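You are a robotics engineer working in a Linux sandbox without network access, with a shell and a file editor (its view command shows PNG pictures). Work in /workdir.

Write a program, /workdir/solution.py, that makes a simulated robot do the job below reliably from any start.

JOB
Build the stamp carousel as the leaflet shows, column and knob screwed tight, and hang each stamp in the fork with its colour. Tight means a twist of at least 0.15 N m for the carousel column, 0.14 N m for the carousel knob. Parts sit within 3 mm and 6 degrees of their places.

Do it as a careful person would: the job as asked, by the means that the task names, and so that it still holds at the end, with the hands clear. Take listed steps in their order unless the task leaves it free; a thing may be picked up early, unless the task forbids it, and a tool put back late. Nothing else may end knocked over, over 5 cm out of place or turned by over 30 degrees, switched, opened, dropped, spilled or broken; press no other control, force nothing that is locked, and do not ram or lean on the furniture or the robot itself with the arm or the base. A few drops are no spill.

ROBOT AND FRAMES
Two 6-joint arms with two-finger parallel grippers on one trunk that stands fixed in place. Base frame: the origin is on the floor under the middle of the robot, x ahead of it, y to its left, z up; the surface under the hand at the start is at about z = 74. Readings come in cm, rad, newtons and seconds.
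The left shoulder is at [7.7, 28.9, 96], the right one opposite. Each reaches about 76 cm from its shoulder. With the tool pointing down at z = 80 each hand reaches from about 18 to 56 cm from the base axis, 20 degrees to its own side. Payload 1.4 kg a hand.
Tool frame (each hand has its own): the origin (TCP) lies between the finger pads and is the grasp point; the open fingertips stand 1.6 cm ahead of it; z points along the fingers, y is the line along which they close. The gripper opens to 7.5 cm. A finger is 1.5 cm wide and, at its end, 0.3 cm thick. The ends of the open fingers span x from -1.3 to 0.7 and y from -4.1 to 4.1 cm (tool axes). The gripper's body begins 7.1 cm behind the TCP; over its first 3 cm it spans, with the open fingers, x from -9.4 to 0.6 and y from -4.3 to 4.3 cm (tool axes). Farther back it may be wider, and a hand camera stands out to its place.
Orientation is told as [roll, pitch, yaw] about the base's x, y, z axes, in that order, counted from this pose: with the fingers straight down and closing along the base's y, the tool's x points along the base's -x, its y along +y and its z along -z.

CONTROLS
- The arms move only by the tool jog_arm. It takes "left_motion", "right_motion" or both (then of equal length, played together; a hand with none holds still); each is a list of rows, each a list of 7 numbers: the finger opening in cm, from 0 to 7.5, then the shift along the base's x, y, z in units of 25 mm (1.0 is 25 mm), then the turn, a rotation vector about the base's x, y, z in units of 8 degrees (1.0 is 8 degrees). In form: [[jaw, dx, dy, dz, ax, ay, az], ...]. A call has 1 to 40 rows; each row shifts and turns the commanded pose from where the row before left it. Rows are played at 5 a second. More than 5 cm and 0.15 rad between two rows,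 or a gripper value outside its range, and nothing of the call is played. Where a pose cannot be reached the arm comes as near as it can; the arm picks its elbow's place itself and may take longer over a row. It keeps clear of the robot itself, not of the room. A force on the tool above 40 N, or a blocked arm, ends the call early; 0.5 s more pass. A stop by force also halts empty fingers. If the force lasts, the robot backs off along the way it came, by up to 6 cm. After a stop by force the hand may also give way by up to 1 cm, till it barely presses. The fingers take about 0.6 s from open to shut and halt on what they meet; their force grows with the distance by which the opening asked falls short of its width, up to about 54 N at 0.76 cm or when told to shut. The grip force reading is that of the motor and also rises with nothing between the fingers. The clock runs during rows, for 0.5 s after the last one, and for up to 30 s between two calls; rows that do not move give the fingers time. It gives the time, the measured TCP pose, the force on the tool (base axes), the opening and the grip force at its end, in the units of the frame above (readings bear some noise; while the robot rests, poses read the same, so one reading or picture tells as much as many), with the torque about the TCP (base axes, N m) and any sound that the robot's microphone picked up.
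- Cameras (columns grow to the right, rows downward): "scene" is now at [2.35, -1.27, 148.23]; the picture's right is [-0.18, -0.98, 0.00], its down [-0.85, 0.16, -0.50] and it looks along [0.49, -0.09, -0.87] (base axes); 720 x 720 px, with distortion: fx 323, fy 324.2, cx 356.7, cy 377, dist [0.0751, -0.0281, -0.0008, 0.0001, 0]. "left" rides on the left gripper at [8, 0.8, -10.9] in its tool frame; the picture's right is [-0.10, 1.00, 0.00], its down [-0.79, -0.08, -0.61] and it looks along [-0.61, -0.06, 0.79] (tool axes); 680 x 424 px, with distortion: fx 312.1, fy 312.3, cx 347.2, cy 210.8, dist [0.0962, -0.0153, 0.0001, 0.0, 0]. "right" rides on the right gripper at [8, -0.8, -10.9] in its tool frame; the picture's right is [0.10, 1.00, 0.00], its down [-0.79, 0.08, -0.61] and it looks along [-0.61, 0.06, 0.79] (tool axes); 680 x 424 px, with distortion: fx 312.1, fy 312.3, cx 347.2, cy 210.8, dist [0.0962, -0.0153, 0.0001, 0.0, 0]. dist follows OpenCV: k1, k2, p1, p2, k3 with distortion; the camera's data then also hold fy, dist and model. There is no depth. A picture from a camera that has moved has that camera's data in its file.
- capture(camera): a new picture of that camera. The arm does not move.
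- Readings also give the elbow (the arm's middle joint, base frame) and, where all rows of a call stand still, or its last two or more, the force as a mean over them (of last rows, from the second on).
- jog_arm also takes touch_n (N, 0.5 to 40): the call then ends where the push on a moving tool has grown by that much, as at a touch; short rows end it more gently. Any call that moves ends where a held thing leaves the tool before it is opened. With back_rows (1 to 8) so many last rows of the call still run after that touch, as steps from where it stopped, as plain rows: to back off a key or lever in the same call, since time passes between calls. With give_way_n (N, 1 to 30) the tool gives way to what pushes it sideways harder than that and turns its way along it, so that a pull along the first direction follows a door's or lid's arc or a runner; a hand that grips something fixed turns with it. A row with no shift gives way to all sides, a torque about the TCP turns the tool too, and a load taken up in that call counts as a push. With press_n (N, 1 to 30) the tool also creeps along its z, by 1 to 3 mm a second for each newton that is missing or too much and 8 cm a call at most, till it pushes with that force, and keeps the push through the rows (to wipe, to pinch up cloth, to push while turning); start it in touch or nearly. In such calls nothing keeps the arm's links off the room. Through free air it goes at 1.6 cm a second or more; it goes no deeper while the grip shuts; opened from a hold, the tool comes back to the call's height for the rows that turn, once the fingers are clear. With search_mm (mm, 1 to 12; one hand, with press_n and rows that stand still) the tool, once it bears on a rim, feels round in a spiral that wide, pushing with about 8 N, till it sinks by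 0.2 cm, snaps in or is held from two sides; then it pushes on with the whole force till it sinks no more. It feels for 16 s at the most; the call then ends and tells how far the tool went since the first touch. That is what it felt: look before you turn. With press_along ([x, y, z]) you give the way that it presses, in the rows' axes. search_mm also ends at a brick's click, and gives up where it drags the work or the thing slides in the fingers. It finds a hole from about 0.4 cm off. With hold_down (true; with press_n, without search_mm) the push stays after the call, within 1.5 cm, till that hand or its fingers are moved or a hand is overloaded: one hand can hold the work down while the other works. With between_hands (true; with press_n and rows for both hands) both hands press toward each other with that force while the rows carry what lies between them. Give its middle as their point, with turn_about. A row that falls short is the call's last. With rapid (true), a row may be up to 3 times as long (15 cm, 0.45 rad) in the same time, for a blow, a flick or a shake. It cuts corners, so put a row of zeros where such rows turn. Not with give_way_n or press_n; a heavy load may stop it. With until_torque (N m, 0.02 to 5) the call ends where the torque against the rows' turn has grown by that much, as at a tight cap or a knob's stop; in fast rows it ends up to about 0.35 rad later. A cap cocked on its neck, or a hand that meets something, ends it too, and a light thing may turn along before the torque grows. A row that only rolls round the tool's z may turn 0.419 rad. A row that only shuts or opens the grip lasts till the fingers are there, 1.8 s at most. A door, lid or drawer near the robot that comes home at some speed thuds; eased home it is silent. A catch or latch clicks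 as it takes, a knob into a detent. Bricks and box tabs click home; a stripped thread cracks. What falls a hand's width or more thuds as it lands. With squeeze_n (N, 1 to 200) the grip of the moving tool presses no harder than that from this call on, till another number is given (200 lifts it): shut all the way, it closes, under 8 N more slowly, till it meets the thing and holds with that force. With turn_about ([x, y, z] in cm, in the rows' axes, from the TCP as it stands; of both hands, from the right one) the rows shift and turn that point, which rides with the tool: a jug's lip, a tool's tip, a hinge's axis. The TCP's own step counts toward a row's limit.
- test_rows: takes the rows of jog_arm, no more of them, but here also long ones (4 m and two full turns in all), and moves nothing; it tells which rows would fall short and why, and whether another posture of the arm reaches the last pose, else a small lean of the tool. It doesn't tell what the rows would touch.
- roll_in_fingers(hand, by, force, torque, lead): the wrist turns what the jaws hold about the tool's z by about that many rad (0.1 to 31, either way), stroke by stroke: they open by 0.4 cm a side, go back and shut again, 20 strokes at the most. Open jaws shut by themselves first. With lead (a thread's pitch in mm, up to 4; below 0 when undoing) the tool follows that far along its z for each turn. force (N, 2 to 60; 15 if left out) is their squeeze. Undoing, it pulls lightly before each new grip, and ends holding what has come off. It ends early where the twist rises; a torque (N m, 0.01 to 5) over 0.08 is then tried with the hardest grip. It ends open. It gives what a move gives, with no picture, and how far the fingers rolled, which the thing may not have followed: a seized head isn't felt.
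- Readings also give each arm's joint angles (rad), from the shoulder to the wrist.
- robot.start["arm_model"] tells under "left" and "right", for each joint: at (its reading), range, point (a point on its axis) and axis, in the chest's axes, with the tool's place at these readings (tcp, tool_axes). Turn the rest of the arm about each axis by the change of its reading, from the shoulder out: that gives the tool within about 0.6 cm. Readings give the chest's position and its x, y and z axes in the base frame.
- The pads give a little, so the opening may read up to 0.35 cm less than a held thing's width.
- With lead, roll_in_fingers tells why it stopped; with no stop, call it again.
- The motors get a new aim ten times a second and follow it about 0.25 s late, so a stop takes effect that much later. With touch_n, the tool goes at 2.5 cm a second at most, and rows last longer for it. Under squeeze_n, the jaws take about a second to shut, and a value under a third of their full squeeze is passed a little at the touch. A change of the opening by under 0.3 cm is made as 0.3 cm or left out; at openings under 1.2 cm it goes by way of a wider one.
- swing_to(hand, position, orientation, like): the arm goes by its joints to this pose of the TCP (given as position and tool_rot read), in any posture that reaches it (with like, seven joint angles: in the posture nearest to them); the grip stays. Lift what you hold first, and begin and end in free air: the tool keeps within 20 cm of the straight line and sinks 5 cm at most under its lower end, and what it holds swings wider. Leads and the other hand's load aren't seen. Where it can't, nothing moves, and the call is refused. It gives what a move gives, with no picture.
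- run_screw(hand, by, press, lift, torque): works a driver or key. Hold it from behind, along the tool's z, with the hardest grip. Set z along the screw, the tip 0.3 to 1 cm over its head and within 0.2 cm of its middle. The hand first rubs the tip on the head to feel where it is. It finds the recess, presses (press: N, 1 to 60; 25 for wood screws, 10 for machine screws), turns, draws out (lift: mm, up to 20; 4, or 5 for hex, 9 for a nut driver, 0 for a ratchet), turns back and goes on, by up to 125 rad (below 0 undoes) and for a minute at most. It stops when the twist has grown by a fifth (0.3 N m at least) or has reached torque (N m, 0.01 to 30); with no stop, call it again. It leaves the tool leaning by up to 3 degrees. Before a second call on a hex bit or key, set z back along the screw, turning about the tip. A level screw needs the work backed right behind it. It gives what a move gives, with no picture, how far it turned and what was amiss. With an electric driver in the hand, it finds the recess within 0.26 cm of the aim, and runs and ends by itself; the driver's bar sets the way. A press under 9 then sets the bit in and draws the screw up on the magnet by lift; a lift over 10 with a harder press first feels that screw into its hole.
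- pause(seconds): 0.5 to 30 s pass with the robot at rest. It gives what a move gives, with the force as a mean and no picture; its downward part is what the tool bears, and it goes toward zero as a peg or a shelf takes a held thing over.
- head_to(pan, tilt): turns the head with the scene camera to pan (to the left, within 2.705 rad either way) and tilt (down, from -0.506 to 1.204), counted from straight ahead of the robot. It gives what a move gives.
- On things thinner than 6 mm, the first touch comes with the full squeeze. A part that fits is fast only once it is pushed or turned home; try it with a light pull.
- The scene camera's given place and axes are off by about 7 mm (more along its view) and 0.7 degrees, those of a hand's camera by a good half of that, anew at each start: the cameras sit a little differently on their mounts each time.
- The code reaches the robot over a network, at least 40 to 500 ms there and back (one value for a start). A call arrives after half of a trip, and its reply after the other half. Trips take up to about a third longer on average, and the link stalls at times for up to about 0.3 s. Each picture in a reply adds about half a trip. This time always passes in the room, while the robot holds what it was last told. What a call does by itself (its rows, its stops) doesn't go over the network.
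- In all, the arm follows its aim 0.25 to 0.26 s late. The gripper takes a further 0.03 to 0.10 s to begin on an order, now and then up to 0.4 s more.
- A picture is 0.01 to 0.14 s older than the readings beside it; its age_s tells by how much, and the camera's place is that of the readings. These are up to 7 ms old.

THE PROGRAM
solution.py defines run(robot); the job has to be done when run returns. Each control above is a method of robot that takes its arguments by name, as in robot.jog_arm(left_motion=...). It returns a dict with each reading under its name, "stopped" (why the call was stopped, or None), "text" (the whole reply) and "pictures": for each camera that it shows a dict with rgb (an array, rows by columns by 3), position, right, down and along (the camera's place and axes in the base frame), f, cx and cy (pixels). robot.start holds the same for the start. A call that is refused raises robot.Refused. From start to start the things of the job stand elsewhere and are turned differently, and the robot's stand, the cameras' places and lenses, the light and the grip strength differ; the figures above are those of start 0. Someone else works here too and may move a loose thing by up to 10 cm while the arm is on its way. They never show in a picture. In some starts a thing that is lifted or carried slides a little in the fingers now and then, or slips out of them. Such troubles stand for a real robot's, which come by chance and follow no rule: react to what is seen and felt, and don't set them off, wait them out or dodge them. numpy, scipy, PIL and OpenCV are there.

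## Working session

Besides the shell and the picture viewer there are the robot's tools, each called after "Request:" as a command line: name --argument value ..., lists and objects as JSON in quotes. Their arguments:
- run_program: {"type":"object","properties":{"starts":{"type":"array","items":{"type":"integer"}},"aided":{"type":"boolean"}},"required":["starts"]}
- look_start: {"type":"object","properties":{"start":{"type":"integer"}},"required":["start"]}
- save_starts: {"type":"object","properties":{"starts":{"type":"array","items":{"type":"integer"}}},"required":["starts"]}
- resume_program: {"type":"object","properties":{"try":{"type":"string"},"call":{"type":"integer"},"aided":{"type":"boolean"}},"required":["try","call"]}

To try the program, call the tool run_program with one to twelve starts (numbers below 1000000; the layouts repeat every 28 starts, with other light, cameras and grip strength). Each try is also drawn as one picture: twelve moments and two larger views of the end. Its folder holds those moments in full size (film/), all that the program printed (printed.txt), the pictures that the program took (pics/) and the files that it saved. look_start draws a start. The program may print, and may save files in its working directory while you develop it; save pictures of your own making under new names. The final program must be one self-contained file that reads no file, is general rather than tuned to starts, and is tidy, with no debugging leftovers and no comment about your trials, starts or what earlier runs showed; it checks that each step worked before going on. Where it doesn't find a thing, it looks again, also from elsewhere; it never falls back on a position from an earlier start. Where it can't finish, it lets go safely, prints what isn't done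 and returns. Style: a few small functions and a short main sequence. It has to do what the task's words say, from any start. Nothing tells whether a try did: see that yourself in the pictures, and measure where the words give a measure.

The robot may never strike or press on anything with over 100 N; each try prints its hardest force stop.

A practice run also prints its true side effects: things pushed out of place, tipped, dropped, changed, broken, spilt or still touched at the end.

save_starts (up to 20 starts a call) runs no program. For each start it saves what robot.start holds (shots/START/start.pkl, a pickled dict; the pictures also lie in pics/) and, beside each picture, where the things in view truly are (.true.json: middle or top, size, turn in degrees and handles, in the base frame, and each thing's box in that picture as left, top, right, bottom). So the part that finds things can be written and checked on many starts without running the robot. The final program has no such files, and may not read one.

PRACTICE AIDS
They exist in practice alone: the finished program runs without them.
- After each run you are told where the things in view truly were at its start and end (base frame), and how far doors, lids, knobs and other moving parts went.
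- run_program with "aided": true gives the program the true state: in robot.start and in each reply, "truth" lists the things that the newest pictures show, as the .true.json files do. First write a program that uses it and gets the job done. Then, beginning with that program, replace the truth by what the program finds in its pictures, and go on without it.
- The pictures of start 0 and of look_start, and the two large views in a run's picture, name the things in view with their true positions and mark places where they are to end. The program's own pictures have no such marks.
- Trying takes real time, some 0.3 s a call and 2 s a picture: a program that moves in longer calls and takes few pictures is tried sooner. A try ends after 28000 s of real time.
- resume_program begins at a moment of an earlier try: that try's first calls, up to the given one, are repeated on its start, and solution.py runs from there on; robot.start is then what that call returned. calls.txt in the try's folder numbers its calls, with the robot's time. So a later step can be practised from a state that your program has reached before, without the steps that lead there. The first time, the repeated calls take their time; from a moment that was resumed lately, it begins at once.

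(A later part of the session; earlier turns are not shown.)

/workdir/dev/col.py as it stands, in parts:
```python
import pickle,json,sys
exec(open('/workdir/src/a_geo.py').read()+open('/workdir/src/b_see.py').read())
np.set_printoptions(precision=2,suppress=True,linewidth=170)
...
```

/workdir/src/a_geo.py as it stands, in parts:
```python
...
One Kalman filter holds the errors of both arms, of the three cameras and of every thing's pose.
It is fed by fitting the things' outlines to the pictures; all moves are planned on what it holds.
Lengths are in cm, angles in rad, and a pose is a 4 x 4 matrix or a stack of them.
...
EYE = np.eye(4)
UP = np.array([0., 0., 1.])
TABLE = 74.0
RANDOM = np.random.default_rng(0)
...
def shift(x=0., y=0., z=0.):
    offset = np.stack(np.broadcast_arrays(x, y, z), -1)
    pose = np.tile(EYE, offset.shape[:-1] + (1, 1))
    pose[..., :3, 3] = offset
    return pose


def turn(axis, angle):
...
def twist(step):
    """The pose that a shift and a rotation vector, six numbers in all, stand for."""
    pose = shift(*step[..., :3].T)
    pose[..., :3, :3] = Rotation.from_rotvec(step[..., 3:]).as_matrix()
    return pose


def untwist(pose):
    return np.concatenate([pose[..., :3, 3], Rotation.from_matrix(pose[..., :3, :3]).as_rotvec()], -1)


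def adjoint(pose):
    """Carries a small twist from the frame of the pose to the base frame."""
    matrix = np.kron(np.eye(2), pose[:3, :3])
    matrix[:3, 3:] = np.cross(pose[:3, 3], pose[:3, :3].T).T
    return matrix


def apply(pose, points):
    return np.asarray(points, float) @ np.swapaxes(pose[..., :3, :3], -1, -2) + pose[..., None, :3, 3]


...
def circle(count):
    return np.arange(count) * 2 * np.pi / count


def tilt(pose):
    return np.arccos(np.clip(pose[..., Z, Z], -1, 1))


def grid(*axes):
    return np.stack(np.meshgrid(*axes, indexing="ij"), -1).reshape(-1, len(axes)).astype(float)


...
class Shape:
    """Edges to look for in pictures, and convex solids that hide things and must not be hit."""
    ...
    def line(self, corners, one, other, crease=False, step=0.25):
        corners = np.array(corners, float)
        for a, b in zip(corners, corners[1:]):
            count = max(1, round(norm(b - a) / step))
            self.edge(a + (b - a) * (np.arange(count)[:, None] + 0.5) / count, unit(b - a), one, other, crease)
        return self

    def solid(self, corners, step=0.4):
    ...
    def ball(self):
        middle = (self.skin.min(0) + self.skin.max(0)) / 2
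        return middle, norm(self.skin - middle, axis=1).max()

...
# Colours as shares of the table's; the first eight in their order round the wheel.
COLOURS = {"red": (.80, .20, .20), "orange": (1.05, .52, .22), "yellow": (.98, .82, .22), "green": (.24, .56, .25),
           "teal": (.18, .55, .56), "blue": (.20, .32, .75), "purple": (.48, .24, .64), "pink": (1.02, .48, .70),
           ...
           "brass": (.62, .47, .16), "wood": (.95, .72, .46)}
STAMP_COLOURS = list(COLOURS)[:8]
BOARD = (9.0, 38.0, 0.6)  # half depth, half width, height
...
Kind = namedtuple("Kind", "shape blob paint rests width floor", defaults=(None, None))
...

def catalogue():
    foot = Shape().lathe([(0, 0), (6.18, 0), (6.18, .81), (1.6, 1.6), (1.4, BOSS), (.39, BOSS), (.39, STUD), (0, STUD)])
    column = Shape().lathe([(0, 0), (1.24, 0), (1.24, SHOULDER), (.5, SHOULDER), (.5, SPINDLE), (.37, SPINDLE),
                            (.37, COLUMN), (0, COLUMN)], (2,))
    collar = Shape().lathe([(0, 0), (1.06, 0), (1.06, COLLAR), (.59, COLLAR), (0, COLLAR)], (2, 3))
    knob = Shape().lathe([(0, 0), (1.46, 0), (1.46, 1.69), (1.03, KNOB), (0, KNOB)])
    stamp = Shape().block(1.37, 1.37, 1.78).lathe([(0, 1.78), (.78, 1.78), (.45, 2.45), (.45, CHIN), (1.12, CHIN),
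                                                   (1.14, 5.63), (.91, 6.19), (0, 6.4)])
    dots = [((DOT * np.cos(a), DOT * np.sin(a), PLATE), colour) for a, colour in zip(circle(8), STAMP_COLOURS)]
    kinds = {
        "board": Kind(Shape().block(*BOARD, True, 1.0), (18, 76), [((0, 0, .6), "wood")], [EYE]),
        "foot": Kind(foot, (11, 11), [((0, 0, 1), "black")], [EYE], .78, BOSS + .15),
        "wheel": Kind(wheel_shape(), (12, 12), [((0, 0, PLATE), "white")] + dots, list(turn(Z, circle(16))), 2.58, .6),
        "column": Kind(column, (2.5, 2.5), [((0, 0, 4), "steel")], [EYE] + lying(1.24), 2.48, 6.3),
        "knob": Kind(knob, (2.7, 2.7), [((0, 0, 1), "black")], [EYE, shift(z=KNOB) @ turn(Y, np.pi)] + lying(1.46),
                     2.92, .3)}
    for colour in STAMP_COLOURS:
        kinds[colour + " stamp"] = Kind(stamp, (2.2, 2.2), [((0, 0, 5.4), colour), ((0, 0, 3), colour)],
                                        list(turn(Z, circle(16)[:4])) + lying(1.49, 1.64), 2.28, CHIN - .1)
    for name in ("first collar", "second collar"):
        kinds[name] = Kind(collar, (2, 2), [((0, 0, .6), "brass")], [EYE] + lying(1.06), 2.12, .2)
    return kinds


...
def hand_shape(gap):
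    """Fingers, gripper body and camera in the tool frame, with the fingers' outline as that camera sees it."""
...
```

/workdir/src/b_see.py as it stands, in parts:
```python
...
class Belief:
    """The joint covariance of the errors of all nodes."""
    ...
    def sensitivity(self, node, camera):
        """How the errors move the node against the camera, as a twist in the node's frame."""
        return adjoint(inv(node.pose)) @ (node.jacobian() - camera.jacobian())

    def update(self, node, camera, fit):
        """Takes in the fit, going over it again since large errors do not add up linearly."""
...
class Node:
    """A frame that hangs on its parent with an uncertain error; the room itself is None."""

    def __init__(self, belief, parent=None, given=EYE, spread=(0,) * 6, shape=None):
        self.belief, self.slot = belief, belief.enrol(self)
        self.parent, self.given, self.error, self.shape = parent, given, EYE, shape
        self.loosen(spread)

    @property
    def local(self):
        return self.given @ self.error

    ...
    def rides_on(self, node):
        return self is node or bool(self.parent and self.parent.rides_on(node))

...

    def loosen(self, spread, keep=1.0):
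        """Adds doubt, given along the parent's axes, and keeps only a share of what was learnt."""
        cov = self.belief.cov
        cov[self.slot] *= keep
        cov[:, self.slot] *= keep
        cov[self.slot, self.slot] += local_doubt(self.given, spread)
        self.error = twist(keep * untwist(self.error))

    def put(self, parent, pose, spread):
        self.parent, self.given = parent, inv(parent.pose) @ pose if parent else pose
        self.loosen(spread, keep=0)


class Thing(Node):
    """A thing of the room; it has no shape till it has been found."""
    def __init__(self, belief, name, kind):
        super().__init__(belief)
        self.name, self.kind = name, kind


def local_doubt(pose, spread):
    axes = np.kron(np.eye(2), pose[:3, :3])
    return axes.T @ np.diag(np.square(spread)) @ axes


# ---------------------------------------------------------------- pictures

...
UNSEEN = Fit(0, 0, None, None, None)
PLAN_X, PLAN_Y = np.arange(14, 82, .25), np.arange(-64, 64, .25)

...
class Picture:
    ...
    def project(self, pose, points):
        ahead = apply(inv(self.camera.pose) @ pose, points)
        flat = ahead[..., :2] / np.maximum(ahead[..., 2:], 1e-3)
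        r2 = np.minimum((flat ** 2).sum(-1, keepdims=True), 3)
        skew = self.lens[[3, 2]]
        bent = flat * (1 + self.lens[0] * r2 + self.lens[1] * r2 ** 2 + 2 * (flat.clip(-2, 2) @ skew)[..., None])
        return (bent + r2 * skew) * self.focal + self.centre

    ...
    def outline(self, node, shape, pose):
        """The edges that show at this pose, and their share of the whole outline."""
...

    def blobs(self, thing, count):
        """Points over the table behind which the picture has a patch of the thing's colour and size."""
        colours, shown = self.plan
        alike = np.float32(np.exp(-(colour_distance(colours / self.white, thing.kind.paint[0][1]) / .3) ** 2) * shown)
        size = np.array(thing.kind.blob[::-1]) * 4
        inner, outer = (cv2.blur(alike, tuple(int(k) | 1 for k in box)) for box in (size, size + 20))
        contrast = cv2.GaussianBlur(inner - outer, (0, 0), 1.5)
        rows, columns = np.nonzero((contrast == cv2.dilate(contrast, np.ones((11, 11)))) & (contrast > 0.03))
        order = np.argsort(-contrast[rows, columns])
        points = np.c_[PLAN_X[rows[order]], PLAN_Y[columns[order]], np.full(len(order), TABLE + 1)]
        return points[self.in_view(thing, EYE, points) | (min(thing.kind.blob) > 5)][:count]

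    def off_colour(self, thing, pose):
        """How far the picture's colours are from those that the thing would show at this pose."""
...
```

```bash
cd /workdir/src && python3 - <<'E'
s=open('a_geo.py').read()
a=s.index('COLOURS = {'); b=s.index('STAMP_COLOURS')
s=s[:a]+'''COLOURS = {"red": (.76, .25, .27), "orange": (.97, .54, .28), "yellow": (.94, .83, .27), "green": (.30, .59, .33),
           "teal": (.24, .62, .64), "blue": (.27, .39, .75), "purple": (.51, .32, .69), "pink": (.95, .51, .74),
           "black": (.29, .30, .31), "white": (.90, .93, .97), "steel": (.58, .53, .48),
           "brass": (.70, .55, .22), "wood": (.80, .63, .43)}
'''+s[b:]
s=s.replace('''[((0, 0, 5.4), colour), ((0, 0, 3), colour)],''','''[((0, 0, 5.4), colour)],''')
s=s.replace('''def catalogue():''','''def leaflet_shape():
    sheet = shift(z=.5) @ turn(Y, .543)
    shape = Shape().solid(apply(sheet, grid((0, .4), (-21, 21), (0, 30.4))), 1.2)
    shape.line(apply(sheet, [(0, 21, 12), (0, 21, 30.4), (0, -21, 30.4), (0, -21, 12)]), UP, -UP, step=1)
    for height in (9.4, 17.9):
        shape.line(apply(sheet, [(0, 20, height), (0, -20, height)]), UP, -UP, step=2)
    return shape


def catalogue():''')
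s=s.replace('''        "foot": Kind(''','''        "leaflet": Kind(leaflet_shape(), (9, 10), [((11.2, 15.3, 19.1), "black")], list(turn(Z, np.array([-.15, .15])))),
        "foot": Kind(''')
s+='''def link_shapes():
    """Generous hulls of upper arm, forearm and wrist, each in the frame of its joint."""
    cube = grid(*[(-1, 1)] * 3)
    ends = [[(0, 0, 0), (0, 0, 26.4)], [(0, 0, 0), (6, 0, 6), (24.5, 0, 6)], [(0, 0, 0), (7.4, 0, 0), (7.4, 0, 5)]]
    return [None] + [Shape().solid(np.vstack([4 * cube + end for end in link]), 3.5) for link in ends] + [None, None]


'''
open('a_geo.py','w').write(s)
s=open('b_see.py').read()
s=s.replace('''the room itself is None."""
''','''the room itself is None."""
    pivot = (0, 0, 0)
''')
s=s.replace('''    def loosen(self, spread, keep=1.0):
        """Adds doubt, given along the parent's axes, and keeps only a share of what was learnt."""''','''    def doubt(self, local, spread):
        """The covariance for a spread that is given along the parent's axes and about the pivot."""
        carry = adjoint(shift(*self.pivot)) @ np.kron(np.eye(2), local[:3, :3].T)
        return carry @ np.diag(np.square(spread)) @ carry.T

    def loosen(self, spread, keep=1.0):
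        """Adds doubt, and keeps only a share of what was learnt."""''')
s=s.replace('local_doubt(self.given, spread)','self.doubt(self.given, spread)')
s=s.replace('self.name, self.kind = name, kind','self.name, self.kind, self.pivot = name, kind, kind.paint[0][0]')
a=s.index('def local_doubt'); b=s.index('# ---------------------------------------------------------------- pictures')
s=s[:a]+s[b:]
s=s.replace('np.arange(14, 82, .25)','np.arange(14, 120, .25)')
s=s.replace('''    def blobs(self, thing, count):''','''    def blobs(self, thing):''').replace('''| (min(thing.kind.blob) > 5)][:count]''','''| (min(thing.kind.blob) > 5)]''')
open('b_see.py','w').write(s)
E
cat > c_arm.py <<'E'
# ---------------------------------------------------------------- arms

JOINT_AXES = (Z, Y, Y, Y, Z, X)
JOINT_PLACES = [EYE, shift(2), shift(z=26.4), shift(24.5, 0, 6), shift(7.4), EYE]
JOINT_RANGE = np.array([[-1.9, -1.5, -1.15, -1.535, -1.535, -2.059], [1.9, 2.05, 1.45, 1.535, 1.535, 2.059]])
FLANGE = turn(Y, np.pi / 2) @ shift(4.4, 0, 16.63)
MASSES = {1: (1.5, (0, 0, 13.2)), 2: (1.0, (12.2, 0, 3)), 3: (.45, (3.7, 0, 3)), 4: (.4, (2, 0, 0)), 5: (.7, (8, 0, -1))}
DOWN = turn(Y, np.pi)  # the tool with its fingers straight down
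SLACK = np.array([.05, .05, .05, .002, .002, .002])  # what the arm's model leaves unexplained
WIDE = 7.5


class Setback(Exception):
    """A step has not worked."""


def chain(base, q, errors=(EYE,) * 6):
    frames = [base]
    for i, axis in enumerate(JOINT_AXES):
        frames.append(frames[-1] @ JOINT_PLACES[i] @ turn(axis, q[..., i]) @ errors[i])
    return frames[1:]


def joints_for(pose):
    """The joint angles of an ideal arm for a tool pose in its base's frame; NaN beyond its reach."""
    wrist = pose @ inv(FLANGE)
    x, y, z = (wrist[..., i, 3] for i in range(3))
    azimuth = np.arctan2(y, x)
    wrist = turn(Z, -azimuth) @ wrist
    pitch = np.arctan2(-wrist[..., Z, X], wrist[..., X, X])
    wrist = turn(Y, -pitch) @ wrist
    out, up = np.hypot(x, y) - 2 - 7.4 * np.cos(pitch), z + 7.4 * np.sin(pitch)
    upper, fore = 26.4, np.hypot(24.5, 6)
    cosine = (out ** 2 + up ** 2 - upper ** 2 - fore ** 2) / (2 * upper * fore)
    bend = np.arccos(np.where(abs(cosine) < 1, cosine, np.nan))
    shoulder = np.arctan2(out, up) - np.arctan2(fore * np.sin(bend), upper + fore * cosine)
    elbow = bend + np.arctan2(6, 24.5) - np.pi / 2
    return np.stack([azimuth, shoulder, elbow, pitch - shoulder - elbow, np.arctan2(wrist[..., Y, X], wrist[..., X, X]),
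                     np.arctan2(wrist[..., Z, Y], wrist[..., Z, Z])], -1)


def weight_torques(q):
    frames = chain(EYE, q)
    torques = np.zeros(q.shape)
    for link, (mass, centre) in MASSES.items():
        for i in range(1, link + 1):
            lever = apply(frames[link], [centre])[..., 0, :] - frames[i][..., :3, 3]
            torques[..., i] -= 0.0981 * mass * (np.cross(lever, UP) * frames[i][..., :3, JOINT_AXES[i]]).sum(-1)
    return torques


def droop(q):
    """What play and sag add to the wrist's angles behind the motors."""
    torques = weight_torques(q) * [0, 0, 0, 1, 1, 0]
    return np.radians(0.2 * np.tanh(torques / 0.15) + 0.19 * torques)


def friction(q):
    """How far each joint trails its aim while it moves."""
    return np.radians([.62, .8, .6, 1.1, 1, .82] + abs(weight_torques(q)) * [0, .1, .09, .2, .2, 0])


def camera_pose(data):
    pose = shift(*data["position"])
    pose[:3, :3] = np.transpose([data["right"], data["down"], data["along"]])
    return twist(untwist(pose))


class Arm:
    def __init__(self, robot, belief, side):
        self.robot, self.side, self.sign = robot, side, 1 if side == "left" else -1
        self.base = Node(belief, None, shift(6, 30 * self.sign, 96), (1, 1, .8, .004, .012, .007))
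        self.links = []
        for axis, spread, shape in zip(JOINT_AXES, (.001, .008, .008, .05, .05, .05), link_shapes()):
            self.links.append(Node(belief, (self.links or [self.base])[-1], EYE, np.eye(6)[3 + axis] * spread, shape))
        self.tool = Node(belief, self.links[-1], FLANGE, SLACK)
        self.q = np.zeros(6)
        self.aim = self.read(robot.start)
        mount = inv(self.aim) @ camera_pose(robot.start["pictures"][side])
        self.camera = Node(belief, self.tool, mount, (.35, .25, .42, .004, .004, .004))
        self.jaw = WIDE
        self.bias = np.radians([0, .6, .22, .2, 0, 0])  # how far the joints rest from their aims

    def read(self, reply):
        self.gap = reply[self.side + "_finger_gap"]
        self.torque = reply[self.side + "_wrist_torque"][Z]
        self.tool.shape = hand_shape(round(self.gap, 1))
        roll, pitch, yaw = reply[self.side + "_tool_rot"]
        pose = shift(*reply[self.side + "_position"]) @ turn(Z, yaw) @ turn(Y, pitch) @ turn(X, roll) @ DOWN
        self.take_pose(pose)
        return pose

    def take_pose(self, pose):
        q = joints_for(inv(self.base.given) @ pose)
        if np.isfinite(q).all():
            keep = np.exp(-0.02 - 2 * norm(q - self.q))
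            self.q = q
            self.tool.loosen(SLACK * np.sqrt(1 - keep ** 2), keep)
            self.base.loosen(SLACK * np.sqrt(1 - keep ** 2) / 3)
            for link, place, axis, angle in zip(self.links, JOINT_PLACES, JOINT_AXES, q + droop(q)):
                link.given = place @ turn(axis, angle)

    def frames(self, q):
        """Where the six links and, last, the tool truly are at these joint readings."""
        frames = chain(self.base.pose, q + droop(q), [link.error for link in self.links])
        return frames + [frames[-1] @ self.tool.local]

    def solve(self, pose, margin=0.03):
        """The joint readings that truly bring the tool to the pose; NaN where there are none."""
        q = joints_for(inv(self.base.pose) @ pose @ inv(self.tool.error))
        q = q - droop(q) - [untwist(link.error)[3 + axis] for link, axis in zip(self.links, JOINT_AXES)]
        within = ((q > JOINT_RANGE[0] + margin) & (q < JOINT_RANGE[1] - margin)).all(-1, keepdims=True)
        return np.where(within, q, np.nan)

    def play(self, poses, **options):
        """Sends the aim through the poses; tells whether nothing stopped it."""
        rows = []
        for pose in poses:
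            step = np.r_[(pose - self.aim)[:3, 3] / 2.5, untwist(pose @ inv(self.aim))[3:] / np.radians(8)]
            parts = 1 + int(max(norm(step[:3]) / 1.95, norm(step[3:]) / 1.06))
            rows += [[float(self.jaw), *(step / parts).tolist()]] * parts
            self.aim = pose
        for first in range(0, len(rows), 40):
            reply = self.robot.jog_arm(**{self.side + "_motion": rows[first:first + 40]}, **options)
            pose = self.read(reply)
            if reply["stopped"]:
                self.aim = pose
                return False
        return True

    def steer(self, path, **options):
        aims = np.clip(path - self.bias, *JOINT_RANGE)
        return self.play(chain(self.base.given, aims)[-1] @ FLANGE, **options)

    def drive(self, path, pace=4.0, **options):
        """Follows the joint path at up to pace cm a row, leading each joint by its friction."""
        if not np.isfinite(path).all():
            raise Setback("out of reach")
        path = np.vstack([self.q, path])
        tool = self.frames(path)[-1]
        steps = untwist(inv(tool[:-1]) @ tool[1:])
        effort = np.r_[0, np.cumsum(np.maximum(norm(steps[:, :3], axis=1) / pace, norm(steps[:, 3:], axis=1) / .135))]
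        count = np.arange(int(effort[-1]) + 3) + 1
        ramp = np.r_[0, np.cumsum(np.minimum(np.minimum(1.5 * count, count[::-1] ** 1.6 / 2), 3))]
        path = np.transpose([np.interp(ramp / ramp[-1] * effort[-1], effort, joint) for joint in path.T])
        lead = np.tanh(np.diff(path, axis=0) / 1e-4) * friction(path[1:])
        return self.steer(np.vstack([path[1:] + lead, path[-1] + lead[-1], path[-1]]), **options)

    def straight(self, pose, pace=1.5):
        here = self.tool.pose
        return self.drive(self.solve(here @ twist(np.linspace(0, untwist(inv(here) @ pose), 7)[1:]), -0.05), pace)

    def settle(self, pose, tolerance):
        """Shakes the joints out of their friction till the tool rests at the pose."""
        q = self.solve(pose, -0.05)
        if not np.isfinite(q).all():
            raise Setback("out of reach")
        for _ in range(4):
            if norm((self.tool.pose - pose)[:3, 3] * [1, 1, .5]) < tolerance:
                break
            shake = np.outer([1.3, -1.25, 1.15, -1.05, .95, -.85, 0], np.where(q > self.q, 1, -1) * friction(q))
            self.steer(q + shake)
            self.bias += 0.6 * (self.q - q)

    def grip(self, opening):
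        self.jaw = opening
        self.play([self.aim] * 2)

    def posture(self, x, y, z, yaw, pitch):
        """Joint readings for a tool pose that is given as for the left arm."""
        return self.solve(shift(x, y * self.sign, z) @ turn(Z, np.radians(yaw) * self.sign)
                          @ turn(Y, -np.radians(pitch)) @ DOWN, -0.2)


# ---------------------------------------------------------------- keeping clear

HIT = 1000.0


class Surroundings:
    """Tells how near an arm and its load come to everything else."""

    def __init__(self, arm, opening=None):
        self.arm = arm
        nodes = [node for node in arm.base.belief.nodes if node.shape]
        self.others = cKDTree(np.vstack([apply(node.pose, node.shape.skin) for node in nodes
                                         if not node.rides_on(arm.base)]))
        self.hand = hand_shape(round(opening, 1)).skin if opening else arm.tool.shape.skin
        self.margins = np.r_[np.full(sum(len(link.shape.skin) for link in arm.links[2:4]), 2.),
                             0.25 + 0.08 * norm(self.hand, axis=1)]
        for node in nodes:
            if isinstance(node, Thing) and node.rides_on(arm.tool) and not opening:
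                load = apply(inv(arm.tool.pose) @ node.pose, node.shape.skin[::1 + len(node.shape.skin) // 400])
                self.hand, self.margins = np.vstack([self.hand, load]), np.r_[self.margins, np.full(len(load), .5)]

    def crowding(self, q, berth, lift=0.):
        """A cost for each set of joint readings: HIT or more for a collision, less for coming within the berth."""
        frames = self.arm.frames(q)
        points = np.concatenate([apply(frames[i], self.arm.links[i].shape.skin) for i in (2, 3)]
                                + [apply(frames[-1], self.hand)], axis=1) + lift * UP
        room = np.minimum(self.others.query(points, distance_upper_bound=2 + berth)[0], points[..., Z] - TABLE)
        room -= self.margins
        return ((1 - room / berth).clip(0) ** 2).sum(1) + HIT * (room < 0).sum(1)

    def rate(self, poses):
        """A cost for each tool pose, from its crowding and the arm's posture."""
        q = self.arm.solve(poses, 0.07)
        able = np.isfinite(q[..., 0])
        cost = np.full(able.shape, np.inf)
        if able.any():
            q = q[able]
            cost[able] = (0.3 * self.crowding(q, 1.0, 0.5) + 0.4 * (q[:, 4:] ** 2).sum(1)
                          + 3 * np.exp(-np.minimum(q - JOINT_RANGE[0], JOINT_RANGE[1] - q) / 0.12).sum(1))
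        return np.where(cost < 0.3 * HIT, cost, np.inf)

    def route(self, goal):
        """A joint path to the goal, by way of two points that a random search moves clear of everything."""
        def weigh(vias):
            stops = np.vstack([self.arm.q, vias, goal])
            lengths = norm(np.diff(stops, axis=0) * [40, 35, 25, 18, 15, 8], axis=1)
            path = np.vstack([np.linspace(a, b, int(length / 1.5) + 2)[1:]
                              for a, b, length in zip(stops, stops[1:], lengths)])
            crowding = self.crowding(path, 2.5)
            return lengths.sum() + crowding.sum(), crowding, vias, path

        ends = np.array([self.arm.q, goal])
        inside = JOINT_RANGE * 0.96
        best = min((weigh(np.clip(ends + np.array([0, -rise - fold, fold, rise, 0, 0]), *inside))
                    for rise, fold in [(0, 0), (.12, 0), (.25, 0), (.4, 0), (.1, .4), (.3, .5)]), key=lambda w: w[0])
        for attempt in range(200):
            clear = best[1].max() < max(best[1][0], best[1][-1]) + HIT / 2
            if clear and (attempt > 25 or best[1].sum() < 3 * (1 + best[1][0] + best[1][-1]) < HIT):
                return best[3]
            other = weigh(np.clip(best[2] + RANDOM.normal(size=(2, 6)) * RANDOM.choice([.04, .1, .25]), *inside))
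            best = min(best, other, key=lambda w: w[0])
        raise Setback("no clear way")


def travel(arm, goal, pace=4.0):
    if not np.isfinite(goal).all():
        raise Setback("out of reach")
    return norm(goal - arm.q) < 0.01 or arm.drive(Surroundings(arm).route(goal), pace)


E
cat > d_bench.py <<'E'
# ---------------------------------------------------------------- finding things

GOOD = 0.55  # the least quality of a fit that counts
LOOKOUTS = [(27, 36, 97, -15, 0), (42, 26, 94, 5, 5), (36, 8, 96, -15, 10), (27, 22, 92, -50, -5), (38, 44, 94, 10, 0)]


class Bench:
    """The robot, and what it knows of the things on the table."""

    def __init__(self, robot):
        self.robot, self.belief = robot, Belief()
        self.left, self.right = self.arms = [Arm(robot, self.belief, side) for side in ("left", "right")]
        self.head = Node(self.belief, spread=(.45, .45, .7, .009, .009, .009))
        self.things = {name: Thing(self.belief, name, kind) for name, kind in catalogue().items()}

    def capture(self, arm):
        """A picture from the arm's camera, or with no arm from the head's."""
        name = arm.side if arm else "scene"
        data = self.robot.capture(camera=name)["pictures"][name]
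        if arm:
            arm.take_pose(camera_pose(data) @ inv(arm.camera.given))
        else:
            self.head.given = camera_pose(data)
        return Picture(data, arm.camera if arm else self.head)

    def track(self, node, picture):
        """Looks for the node where it should be and learns from it; gives the fit."""
        slope = self.belief.sensitivity(node, picture.camera)
        fit = picture.fit(node, node.shape, node.pose, slope @ self.belief.cov @ slope.T)
        if fit.quality > GOOD:
            self.belief.update(node, picture.camera, fit)
        return fit

    def ground(self, thing, point):
        """The height at which the thing would rest there, and the spread of its pose."""
        board = self.things["board"]
        inward = (BOARD[:2] - abs(apply(inv(board.pose), [point])[0, :2])).min() if board.shape else -99
        if thing.name in ("board", "leaflet"):
            return TABLE, np.array([1.5, 2, .02, .002, .001, .06])
        if thing.name == "wheel":  # it may sit on its peg
            return TABLE + 1, np.array([1, 1, .5, .04, .04, .15])
        doubt = 0.35 + 0.06 * thing.kind.blob[0]
        if abs(inward) < 0.6 + thing.kind.blob[0] / 2:
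            lean = 0.5 / thing.kind.blob[0]
            return TABLE + .4, np.array([doubt, doubt, .25, lean, lean, .15])
        return TABLE + BOARD[Z] * (inward > 0), np.array([doubt, doubt, .02, .003, .003, .15])

    def search(self, thing, picture, best=0.):
        """Looks for the thing all over the picture, in each pose that it can rest in."""
        def laid(rest, blob, height):
            pivot = apply(rest, [thing.pivot])[0]
            return shift(*(eye + (blob - eye) * (height + pivot[Z] - eye[Z]) / (blob[Z] - eye[Z]) - pivot)) @ rest

        eye = picture.camera.pose[:3, 3]
        found = None
        for blob in [blob for blob in picture.blobs(thing) if laid(thing.kind.rests[0], blob, TABLE)[X, 3] < 76][:5]:
            for rest in thing.kind.rests:
                height, spread = self.ground(thing, laid(rest, blob, TABLE + .3)[:3, 3])
                if abs(rest[Z, Z]) < 0.5:
                    spread = np.maximum(spread, [.6, .6, .08, .04, .04, 0])
                pose = laid(rest, blob, height)
                fit = picture.fit(thing, thing.kind.shape, pose, thing.doubt(pose, spread))
                if fit.quality > GOOD and (off := picture.off_colour(thing, fit.pose)) < 0.36:
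                    score = fit.quality - 0.7 * (off - 0.12) - 0.06 * (tilt(rest) > 1) - 0.15 * (1 - fit.shown)
                    if score > max(best, GOOD):
                        best, found = score, (pose, spread, fit)
            if found and best > 0.8:
                break
        if found:
            pose, spread, fit = found
            thing.shape = thing.kind.shape
            thing.put(None, shift(z=(pose - fit.pose)[Z, 3]) @ fit.pose, spread)
            self.track(thing, picture)
        return bool(found)

    def look(self, arm, wanted=()):
        """Takes a picture and learns from all it shows; gives the things that it confirms."""
        picture = self.capture(arm)
        if arm and arm.gap > WIDE - 0.1:
            self.track(arm.tool, picture)
        eye = picture.camera.pose[:3, 3]
        known = sorted((thing for thing in self.things.values() if thing.shape),
                       key=lambda thing: (thing in wanted, norm(thing.pose[:3, 3] - eye) / thing.shape.ball[1]))
        fits = {thing: self.track(thing, picture) for thing in known}
        seen = {thing for thing in known if fits[thing].quality > GOOD}
        for thing in self.things.values():
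            fit = fits.get(thing, UNSEEN)
            doubtful = fit.quality < 0.75 if thing in wanted else fit.quality < 0.4 and fit.shown > 0.9
            if doubtful and not thing.parent and self.search(thing, picture, fit.quality + 0.05):
                seen.add(thing)
        return seen

    def park(self, arm):
        travel(arm, arm.posture(*LOOKOUTS[0]))

    def survey(self):
        """Finds everything with the head's camera and calibrates both arms on it."""
        self.robot.head_to(pan=0, tilt=1.05)
        for arm in self.arms:
            self.park(arm)
        self.look(None, self.things.values())
        for arm in self.arms:
            self.look(arm)
            travel(arm, arm.posture(*LOOKOUTS[1]))
            self.look(arm, [thing for thing in self.things.values() if not thing.shape])


E
cat > /workdir/dev/dbg.py <<'E'


# ================================================================ DEBUG
import pickle, time, traceback
np.set_printoptions(precision=2, suppress=True, linewidth=170)
LOG=[]; DBG={}
class Spy:
    def __init__(s,robot):
        s._r=robot; s.start=robot.start; s.Refused=robot.Refused; s.t=0; s.n=0; s.rec('start',{},robot.start)
    def rec(s,name,k,r):
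        e=dict(r); e['pictures']={c:dict(p,rgb=cv2.imencode('.png',p['rgb'])[1]) for c,p in (r.get('pictures') or {}).items()}
        LOG.append(dict(name=name,args=k,reply=e)); s.t=r.get('time_s',s.t); DBG['t']=s.t; DBG['n']=len(LOG)-1
        if r.get('stopped'): say('STOPPED',r['stopped'],r['text'][:300])
    def __getattr__(s,name):
        def f(**k): r=getattr(s._r,name)(**k); s.rec(name,k,r); return r
        return f
def say(*a): print('[%d %.0fs]'%(DBG.get('n',0),DBG.get('t',0)),*a,flush=True)
def short(n): return {'first collar':'c1','second collar':'c2'}.get(n,n.split()[0])
def wrap(cls,name,after):
    old=getattr(cls,name)
    def f(self,*a,**k): r=old(self,*a,**k); after(self,r,*a,**k); return r
    setattr(cls,name,f)
def _track(b,fit,node,pic):
    if fit.shown: DBG.setdefault('fits',[]).append((short(getattr(node,'name','hand')),round(float(fit.quality),2),round(float(fit.shown),1)))
def _look(b,seen,arm,wanted=(),*a,**k):
    cam=arm.camera if arm else b.head; e=[e for e in LOG if e['name']=='capture'][-1]
    e['est']=dict(cam=cam.pose,fits=DBG.pop('fits',[]),wanted=[t.name for t in wanted],things={n:(t.pose,bool(t.parent)) for n,t in b.things.items() if t.shape},arms={a.side:([l.pose for l in a.links],a.tool.pose,a.gap) for a in b.arms})
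def _search(b,r,thing,pic,*a,**k): DBG.setdefault('fits',[]).append(('SEARCH',short(thing.name),r))
def _drive(a,r,path,*x,**k): LOG[-1]['drive']=(a.side,np.array(path)[-1],a.q,a.bias.copy(),np.array(path)[-2:])
def _steer(a,r,path,*x,**k): LOG[-1]['steer']=(a.side,path,a.q,a.bias.copy())
wrap(Bench,'track',_track); wrap(Bench,'look',_look); wrap(Bench,'search',_search); wrap(Arm,'drive',_drive); wrap(Arm,'steer',_steer)
def trace(name):
    old=globals()[name]
    def f(*a,**k):
        d=[short(x.name) if isinstance(x,Thing) else x.side for x in a if isinstance(x,(Thing,Arm))]; say('>',name,*d)
        try: return old(*a,**k)
        except Setback as e: say('!',name,*d,e); raise
    globals()[name]=f
for _n in 'pick set_down insert screw hang hunt hold_foot'.split():
    if _n in globals(): trace(_n)
_run=run
def run(robot):
    t=time.time(); c=time.process_time()
    try: _run(Spy(robot))
    except Exception: print(traceback.format_exc())
    pickle.dump(LOG,open('log.pkl','wb')); say('real',int(time.time()-t),'cpu',int(time.process_time()-c),'pics',sum(e['name']=='capture' for e in LOG))
E
cat > e_job.py <<'E'
def run(robot):
    bench = Bench(robot)
    bench.survey()
E
cat > /workdir/dev/build.sh <<'E'
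#!/bin/sh
cd /workdir; cat src/a_geo.py src/b_see.py src/c_arm.py src/d_bench.py src/e_job.py > dev/sol.py
if [ "$1" = final ]; then cp dev/sol.py solution.py; else cat dev/sol.py $1 dev/dbg.py > solution.py; fi
python3 -c "import ast;ast.parse(open('/workdir/solution.py').read())"; wc -l dev/sol.py
E
chmod +x /workdir/dev/build.sh; /workdir/dev/build.sh
cat > /workdir/dev/util.py <<'E'
import sys,pickle,json,glob,time; sys.path.insert(0,'/workdir/dev')
from sol import *
import sol
np.set_printoptions(precision=2,suppress=True,linewidth=190)
K=catalogue(); sol.catalogue=lambda: K
def key(n):
    if 'leaflet' in n: return 'leaflet'
    if 'collar' in n: return 'collar'
    if 'handled' in n: return n.split()[0]+' stamp'
    for k in('board','foot','wheel','column','knob'):
        if k in n: return k
def truth(s,cams=('scene','left','right')):
    T={}
    for c in cams:
        d=json.load(open(f'/workdir/shots/{s}/pics/000_{c}.true.json'))
        for t in (d if isinstance(d,list) else d['things']): T[t['name']+str(t['centre'][0])]=t
    return list(T.values())
MID={'board':.3,'foot':1.7,'wheel':1.1,'column':6.8,'knob':1.0,'collar':.6,'stamp':3.2}
def centre(name,pose): return apply(pose,[[8,0,13.3] if name=='leaflet' else [0,0,MID[name.split()[-1]]]])[0]
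def overlay(pic,nodes,k=1):
    im=cv2.resize((pic.rgb[:,:,::-1]**.8*255).astype(np.uint8),None,fx=k,fy=k,interpolation=cv2.INTER_CUBIC)
    for n in nodes:
        if not n.shape: continue
        P=pic.outline(n,n.shape,n.pose)[0][:,0] if isinstance(n,Thing) or n is pic.camera.parent else n.shape.skin
        for u in pic.project(n.pose,P):
            if pic.inside(u): cv2.circle(im,(int((u[0]+.5)*k),int((u[1]+.5)*k)),0 if k<2 else 1,(0,255,0) if isinstance(n,Thing) else (0,0,255),-1)
    return im
class Still:
    def __init__(s,n): s.start=pickle.load(open(f'/workdir/shots/{n}/start.pkl','rb'))
    def capture(s,camera): return s.start
E
cat > /workdir/dev/det.py <<'E'
from util import *
for s in (map(int,sys.argv[1:]) if sys.argv[1:] else range(28)):
    b=Bench(Still(s)); t0=time.time(); b.look(None,b.things.values()); T=truth(s); out=[]
    for n,th in b.things.items():
        c=[t for t in T if key(t['name'])==(n if 'collar' not in n else 'collar')]
        if not th.shape: out.append(n+' MISSING'+('' if c else '?')); continue
        if not c: continue
        t=min(c,key=lambda t:norm(centre(n,th.pose)-t['centre'])); e=centre(n,th.pose)-t['centre']; dt=np.degrees(tilt(th.pose))-t['tilt']
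        if norm(e)>2.5 or abs(dt)>15: out.append(f'{n} {e} {dt:.0f}')
    print(s,'%.1fs'%(time.time()-t0),out)
cv2.imwrite('/workdir/view/a.png',overlay(b.capture(None),b.belief.nodes,2)[250:1150])
E
cd /workdir; python3 dev/det.py
```

```text
863 dev/sol.py
0 4.7s ['leaflet MISSING?', 'column [ 27.25 -21.37  -5.93] 88', 'yellow stamp MISSING', 'green stamp MISSING', 'teal stamp MISSING', 'first collar [-0.07 -0.5   0.11] 104', 'second collar [ 0.22 -0.32  0.42] 75']
1 3.6s ['leaflet MISSING?', 'column MISSING', 'knob [-0.74  0.09 -0.4 ] -16', 'teal stamp MISSING', 'first collar [-1.26  0.42  0.44] 88', 'second collar [-1.15  0.2   0.46] 88']
2 4.0s ['leaflet MISSING?', 'wheel MISSING', 'column MISSING', 'red stamp [ 31.35 -32.25  -0.38] 27', 'yellow stamp MISSING', 'teal stamp MISSING', 'blue stamp [ 3.23  0.08 -1.19] 65', 'pink stamp [ 3.74  0.15 -0.45] 30', 'first collar [1.7  0.71 0.32] 74']
3 4.2s ['leaflet MISSING?', 'red stamp MISSING', 'yellow stamp MISSING', 'teal stamp MISSING', 'first collar [-0.25 -0.02  0.45] 92', 'second collar [0.16 0.08 0.45] 88']
4 4.7s ['leaflet MISSING?', 'wheel MISSING', 'column MISSING', 'red stamp MISSING', 'yellow stamp MISSING', 'green stamp MISSING', 'teal stamp MISSING', 'second collar [-1.65  0.14  0.46] 90']
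5 5.1s ['leaflet MISSING', 'wheel MISSING', 'column [12.56 21.41 -7.45] 104', 'knob [15.66 22.54 -0.4 ] -17', 'red stamp MISSING', 'yellow stamp MISSING', 'green stamp MISSING', 'teal stamp MISSING', 'blue stamp MISSING', 'purple stamp [-0.31 55.91 -1.88] 93', 'pink stamp [26.87 45.57 -2.11] 98', 'first collar [-0.98  0.03  0.29] 87', 'second collar MISSING']
6 3.6s ['board [ 0.5  -9.02 -0.9 ] 0', 'leaflet MISSING?', 'knob [0.51 0.18 0.12] 110', 'green stamp [ 17.02 -72.4   -4.48] 144', 'teal stamp MISSING', 'first collar [0.08 0.53 0.77] 73', 'second collar [-0.04  0.4   0.46] 90']
7 5.2s ['leaflet MISSING?', 'wheel MISSING', 'yellow stamp MISSING', 'teal stamp MISSING', 'pink stamp [ 2.2  -0.04 -1.83] 92', 'second collar [0.56 0.31 0.19] 110']
8 3.8s ['board MISSING', 'leaflet MISSING?', 'yellow stamp MISSING', 'green stamp MISSING', 'teal stamp MISSING', 'first collar [ 0.76 -0.29 -0.14] 92', 'second collar [ 0.74 -0.24 -0.15] 91']
9 4.2s ['leaflet MISSING?', 'column MISSING', 'yellow stamp MISSING', 'green stamp MISSING', 'teal stamp MISSING', 'first collar [-0.64 -0.43  0.46] 90']
10 3.9s ['leaflet MISSING?', 'column MISSING', 'first collar [-2.75  0.46  0.45] 90', 'second collar [24.78 73.43 -0.15] 89']
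11 5.4s ['board MISSING', 'leaflet MISSING?', 'wheel MISSING', 'column MISSING', 'knob [16.92 33.2  -0.13] 89', 'orange stamp MISSING', 'yellow stamp MISSING', 'teal stamp MISSING', 'purple stamp MISSING', 'pink stamp MISSING', 'first collar [ 0.5   0.69 -0.14] 90', 'second collar MISSING']
12 3.9s ['leaflet MISSING?', 'wheel MISSING', 'yellow stamp MISSING', 'green stamp [ 2.42  3.67 -2.17] 73', 'teal stamp MISSING', 'blue stamp [ 1.76 -0.64 -2.14] 49', 'second collar [0.3  0.67 0.45] 89']
13 4.5s ['leaflet MISSING?', 'column MISSING', 'knob [-1.08 -0.   -0.5 ] -19', 'first collar [28.93 62.83 -0.12] 91']
14 4.4s ['leaflet MISSING?', 'column [ 0.76 73.24 -6.34] 92', 'knob MISSING', 'orange stamp MISSING', 'blue stamp MISSING', 'purple stamp MISSING', 'first collar [24.09 74.49 -0.14] 90', 'second collar [26.16 69.04 -0.18] 96']
15 4.7s ['leaflet MISSING', 'column MISSING', 'knob MISSING', 'orange stamp MISSING', 'purple stamp MISSING', 'pink stamp MISSING', 'first collar [30.74 77.37 -0.14] 90', 'second collar [27.18 75.29 -0.14] 90']
16 4.0s ['leaflet MISSING?', 'column MISSING', 'yellow stamp [ -7.03 -53.68  -1.94] 92', 'first collar MISSING', 'second collar [14.58 18.03 -0.41] 50']
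17 4.6s ['leaflet MISSING?', 'column [ 33.86 -26.81  -6.39] 93', 'yellow stamp MISSING', 'teal stamp MISSING', 'blue stamp [ 1.63 -0.44 -1.29] 69', 'first collar [ 0.38 -0.2   0.44] 88', 'second collar [-0.58  0.64  0.46] 90']
18 4.3s ['leaflet MISSING?', 'wheel MISSING', 'knob [-1.7   0.82  0.21] 108', 'yellow stamp MISSING', 'green stamp MISSING', 'teal stamp MISSING', 'first collar [-1.44  0.68 -0.27] 29', 'second collar MISSING']
19 3.8s ['leaflet MISSING?', 'column MISSING', 'yellow stamp MISSING', 'teal stamp MISSING', 'first collar [-1.07  0.97  0.44] 89', 'second collar [-1.37  0.9   0.46] 90']
20 3.8s ['leaflet MISSING?', 'column MISSING', 'first collar [-0.55  1.25  0.45] 91', 'second collar [ 6.21 65.05  0.42] 95']
21 4.5s ['board MISSING', 'leaflet MISSING?', 'knob [ 0.19 -1.79 -0.5 ] -21', 'yellow stamp MISSING', 'green stamp MISSING', 'teal stamp MISSING', 'second collar MISSING']
22 4.6s ['board MISSING', 'leaflet MISSING?', 'column MISSING', 'knob [11.21 43.6  -0.15] 91', 'yellow stamp MISSING', 'teal stamp MISSING', 'blue stamp MISSING', 'purple stamp MISSING', 'pink stamp MISSING', 'first collar MISSING', 'second collar MISSING']
23 5.1s ['leaflet MISSING?', 'wheel MISSING', 'column [ 29.45 -29.36  -6.66] 95', 'knob [-0.21  1.49  0.47] 90', 'teal stamp MISSING', 'second collar [-0.29  1.92  0.47] 89']
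24 3.8s ['leaflet MISSING?', 'wheel MISSING', 'column [  0.34 -48.89  -6.31] 91', 'knob [-1.86  1.26  0.61] 70', 'red stamp MISSING', 'yellow stamp MISSING', 'teal stamp MISSING', 'second collar [-1.69  1.27  0.46] 88']
25 4.1s ['leaflet MISSING?', 'teal stamp MISSING?']
26 4.9s ['leaflet MISSING?', 'wheel MISSING', 'column [ -2.06 -49.19  -6.35] 92', 'yellow stamp MISSING', 'teal stamp MISSING', 'first collar [0.58 0.76 0.47] 89', 'second collar [ -4.28 -11.57   0.14] 101']
27 4.8s ['leaflet MISSING?', 'knob [-0.69  0.41  0.13] 108', 'yellow stamp MISSING', 'green stamp MISSING', 'teal stamp MISSING', 'second collar [-0.41  0.73  0.42] 94']
```

View /workdir/view/a.png

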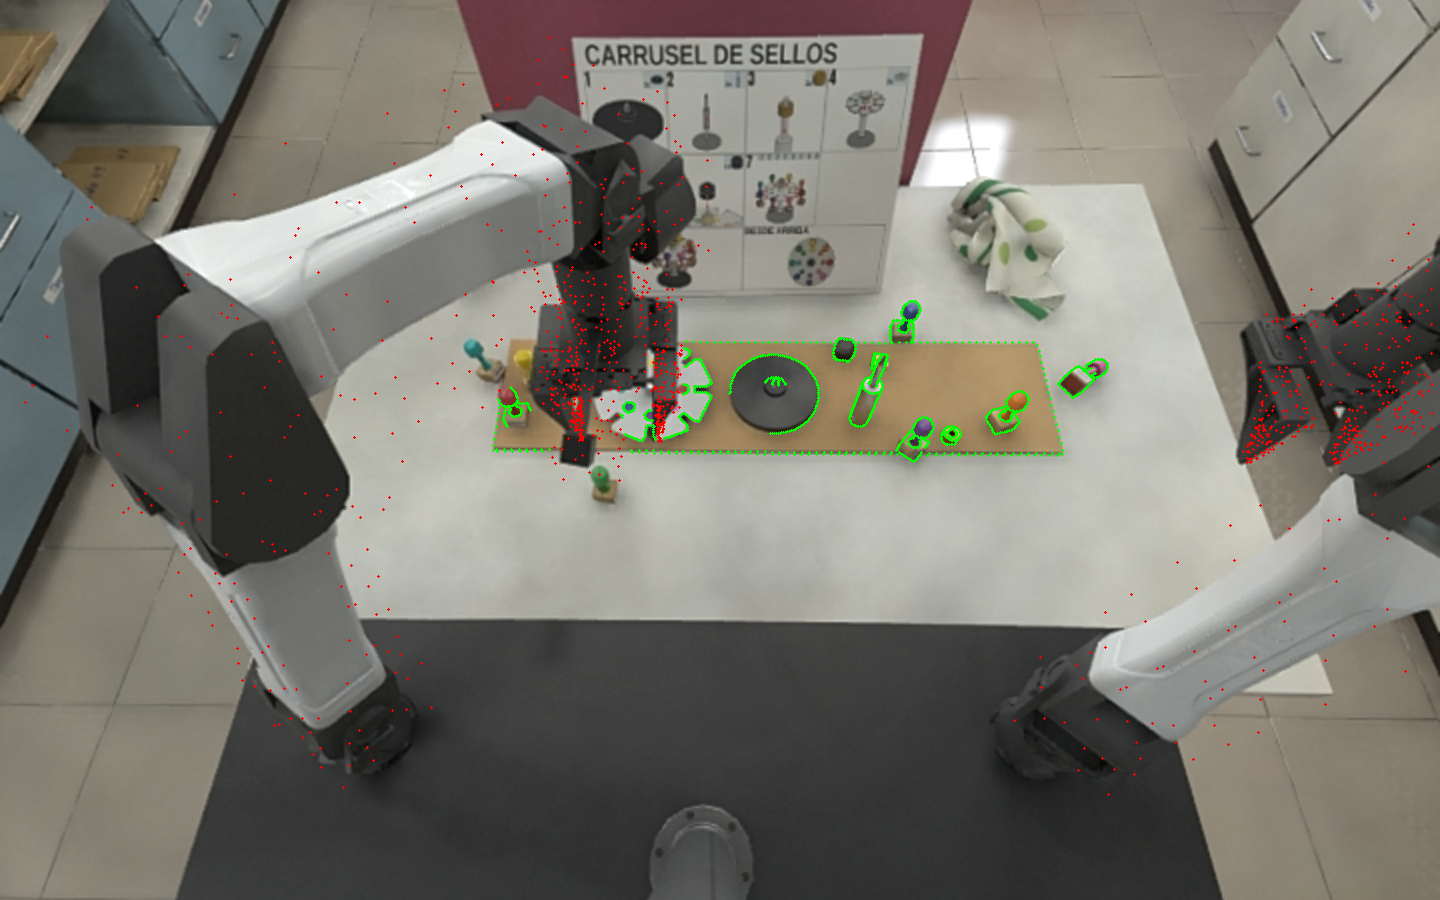

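```bash
cd /workdir && cat > dev/x1.py <<'E'
def run(robot):
    b=Bench(robot); robot.head_to(pan=0,tilt=1.05)
    for arm in b.arms: b.park(arm)
    b.capture(None)
    for arm in b.arms:
        for l in LOOKOUTS:
            try: travel(arm,arm.posture(*l)); b.capture(arm)
            except Setback as e: print(l,e)
        b.park(arm)
E
dev/build.sh dev/x1.py; cat > dev/t3.py <<'E'
from util import *
b=Bench(Still(0))
for a in b.arms:
    for l in LOOKOUTS:
        q=a.posture(*l); t=time.time(); r=Surroundings(a).route(q); print(q,len(r),time.time()-t)
E
python3 dev/t3.py
```

```text
863 dev/sol.py
[ 0.19 -0.06  0.35  1.28  0.    0.45] 28 0.02301788330078125
[-0.1   0.44 -0.14  1.18  0.02 -0.18] 16 0.017513275146484375
[-0.62  0.39 -0.16  1.16  0.06 -0.35] 5 0.012713909149169922
[-0.47  0.08  0.44  1.14  0.04  0.4 ] 16 0.018064022064208984
[ 0.39  0.47 -0.18  1.27  0.    0.21] 29 0.022836685180664062
[-0.19 -0.06  0.35  1.28 -0.   -0.45] 18 0.017833471298217773
[ 0.1   0.44 -0.14  1.18 -0.02  0.18] 26 0.021979331970214844
[ 0.62  0.39 -0.16  1.16 -0.06  0.35] 39 0.1467115879058838
[ 0.47  0.08  0.44  1.14 -0.04 -0.4 ] 35 0.02571702003479004
[-0.39  0.47 -0.18  1.27 -0.   -0.21] 16 0.016573667526245117
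```

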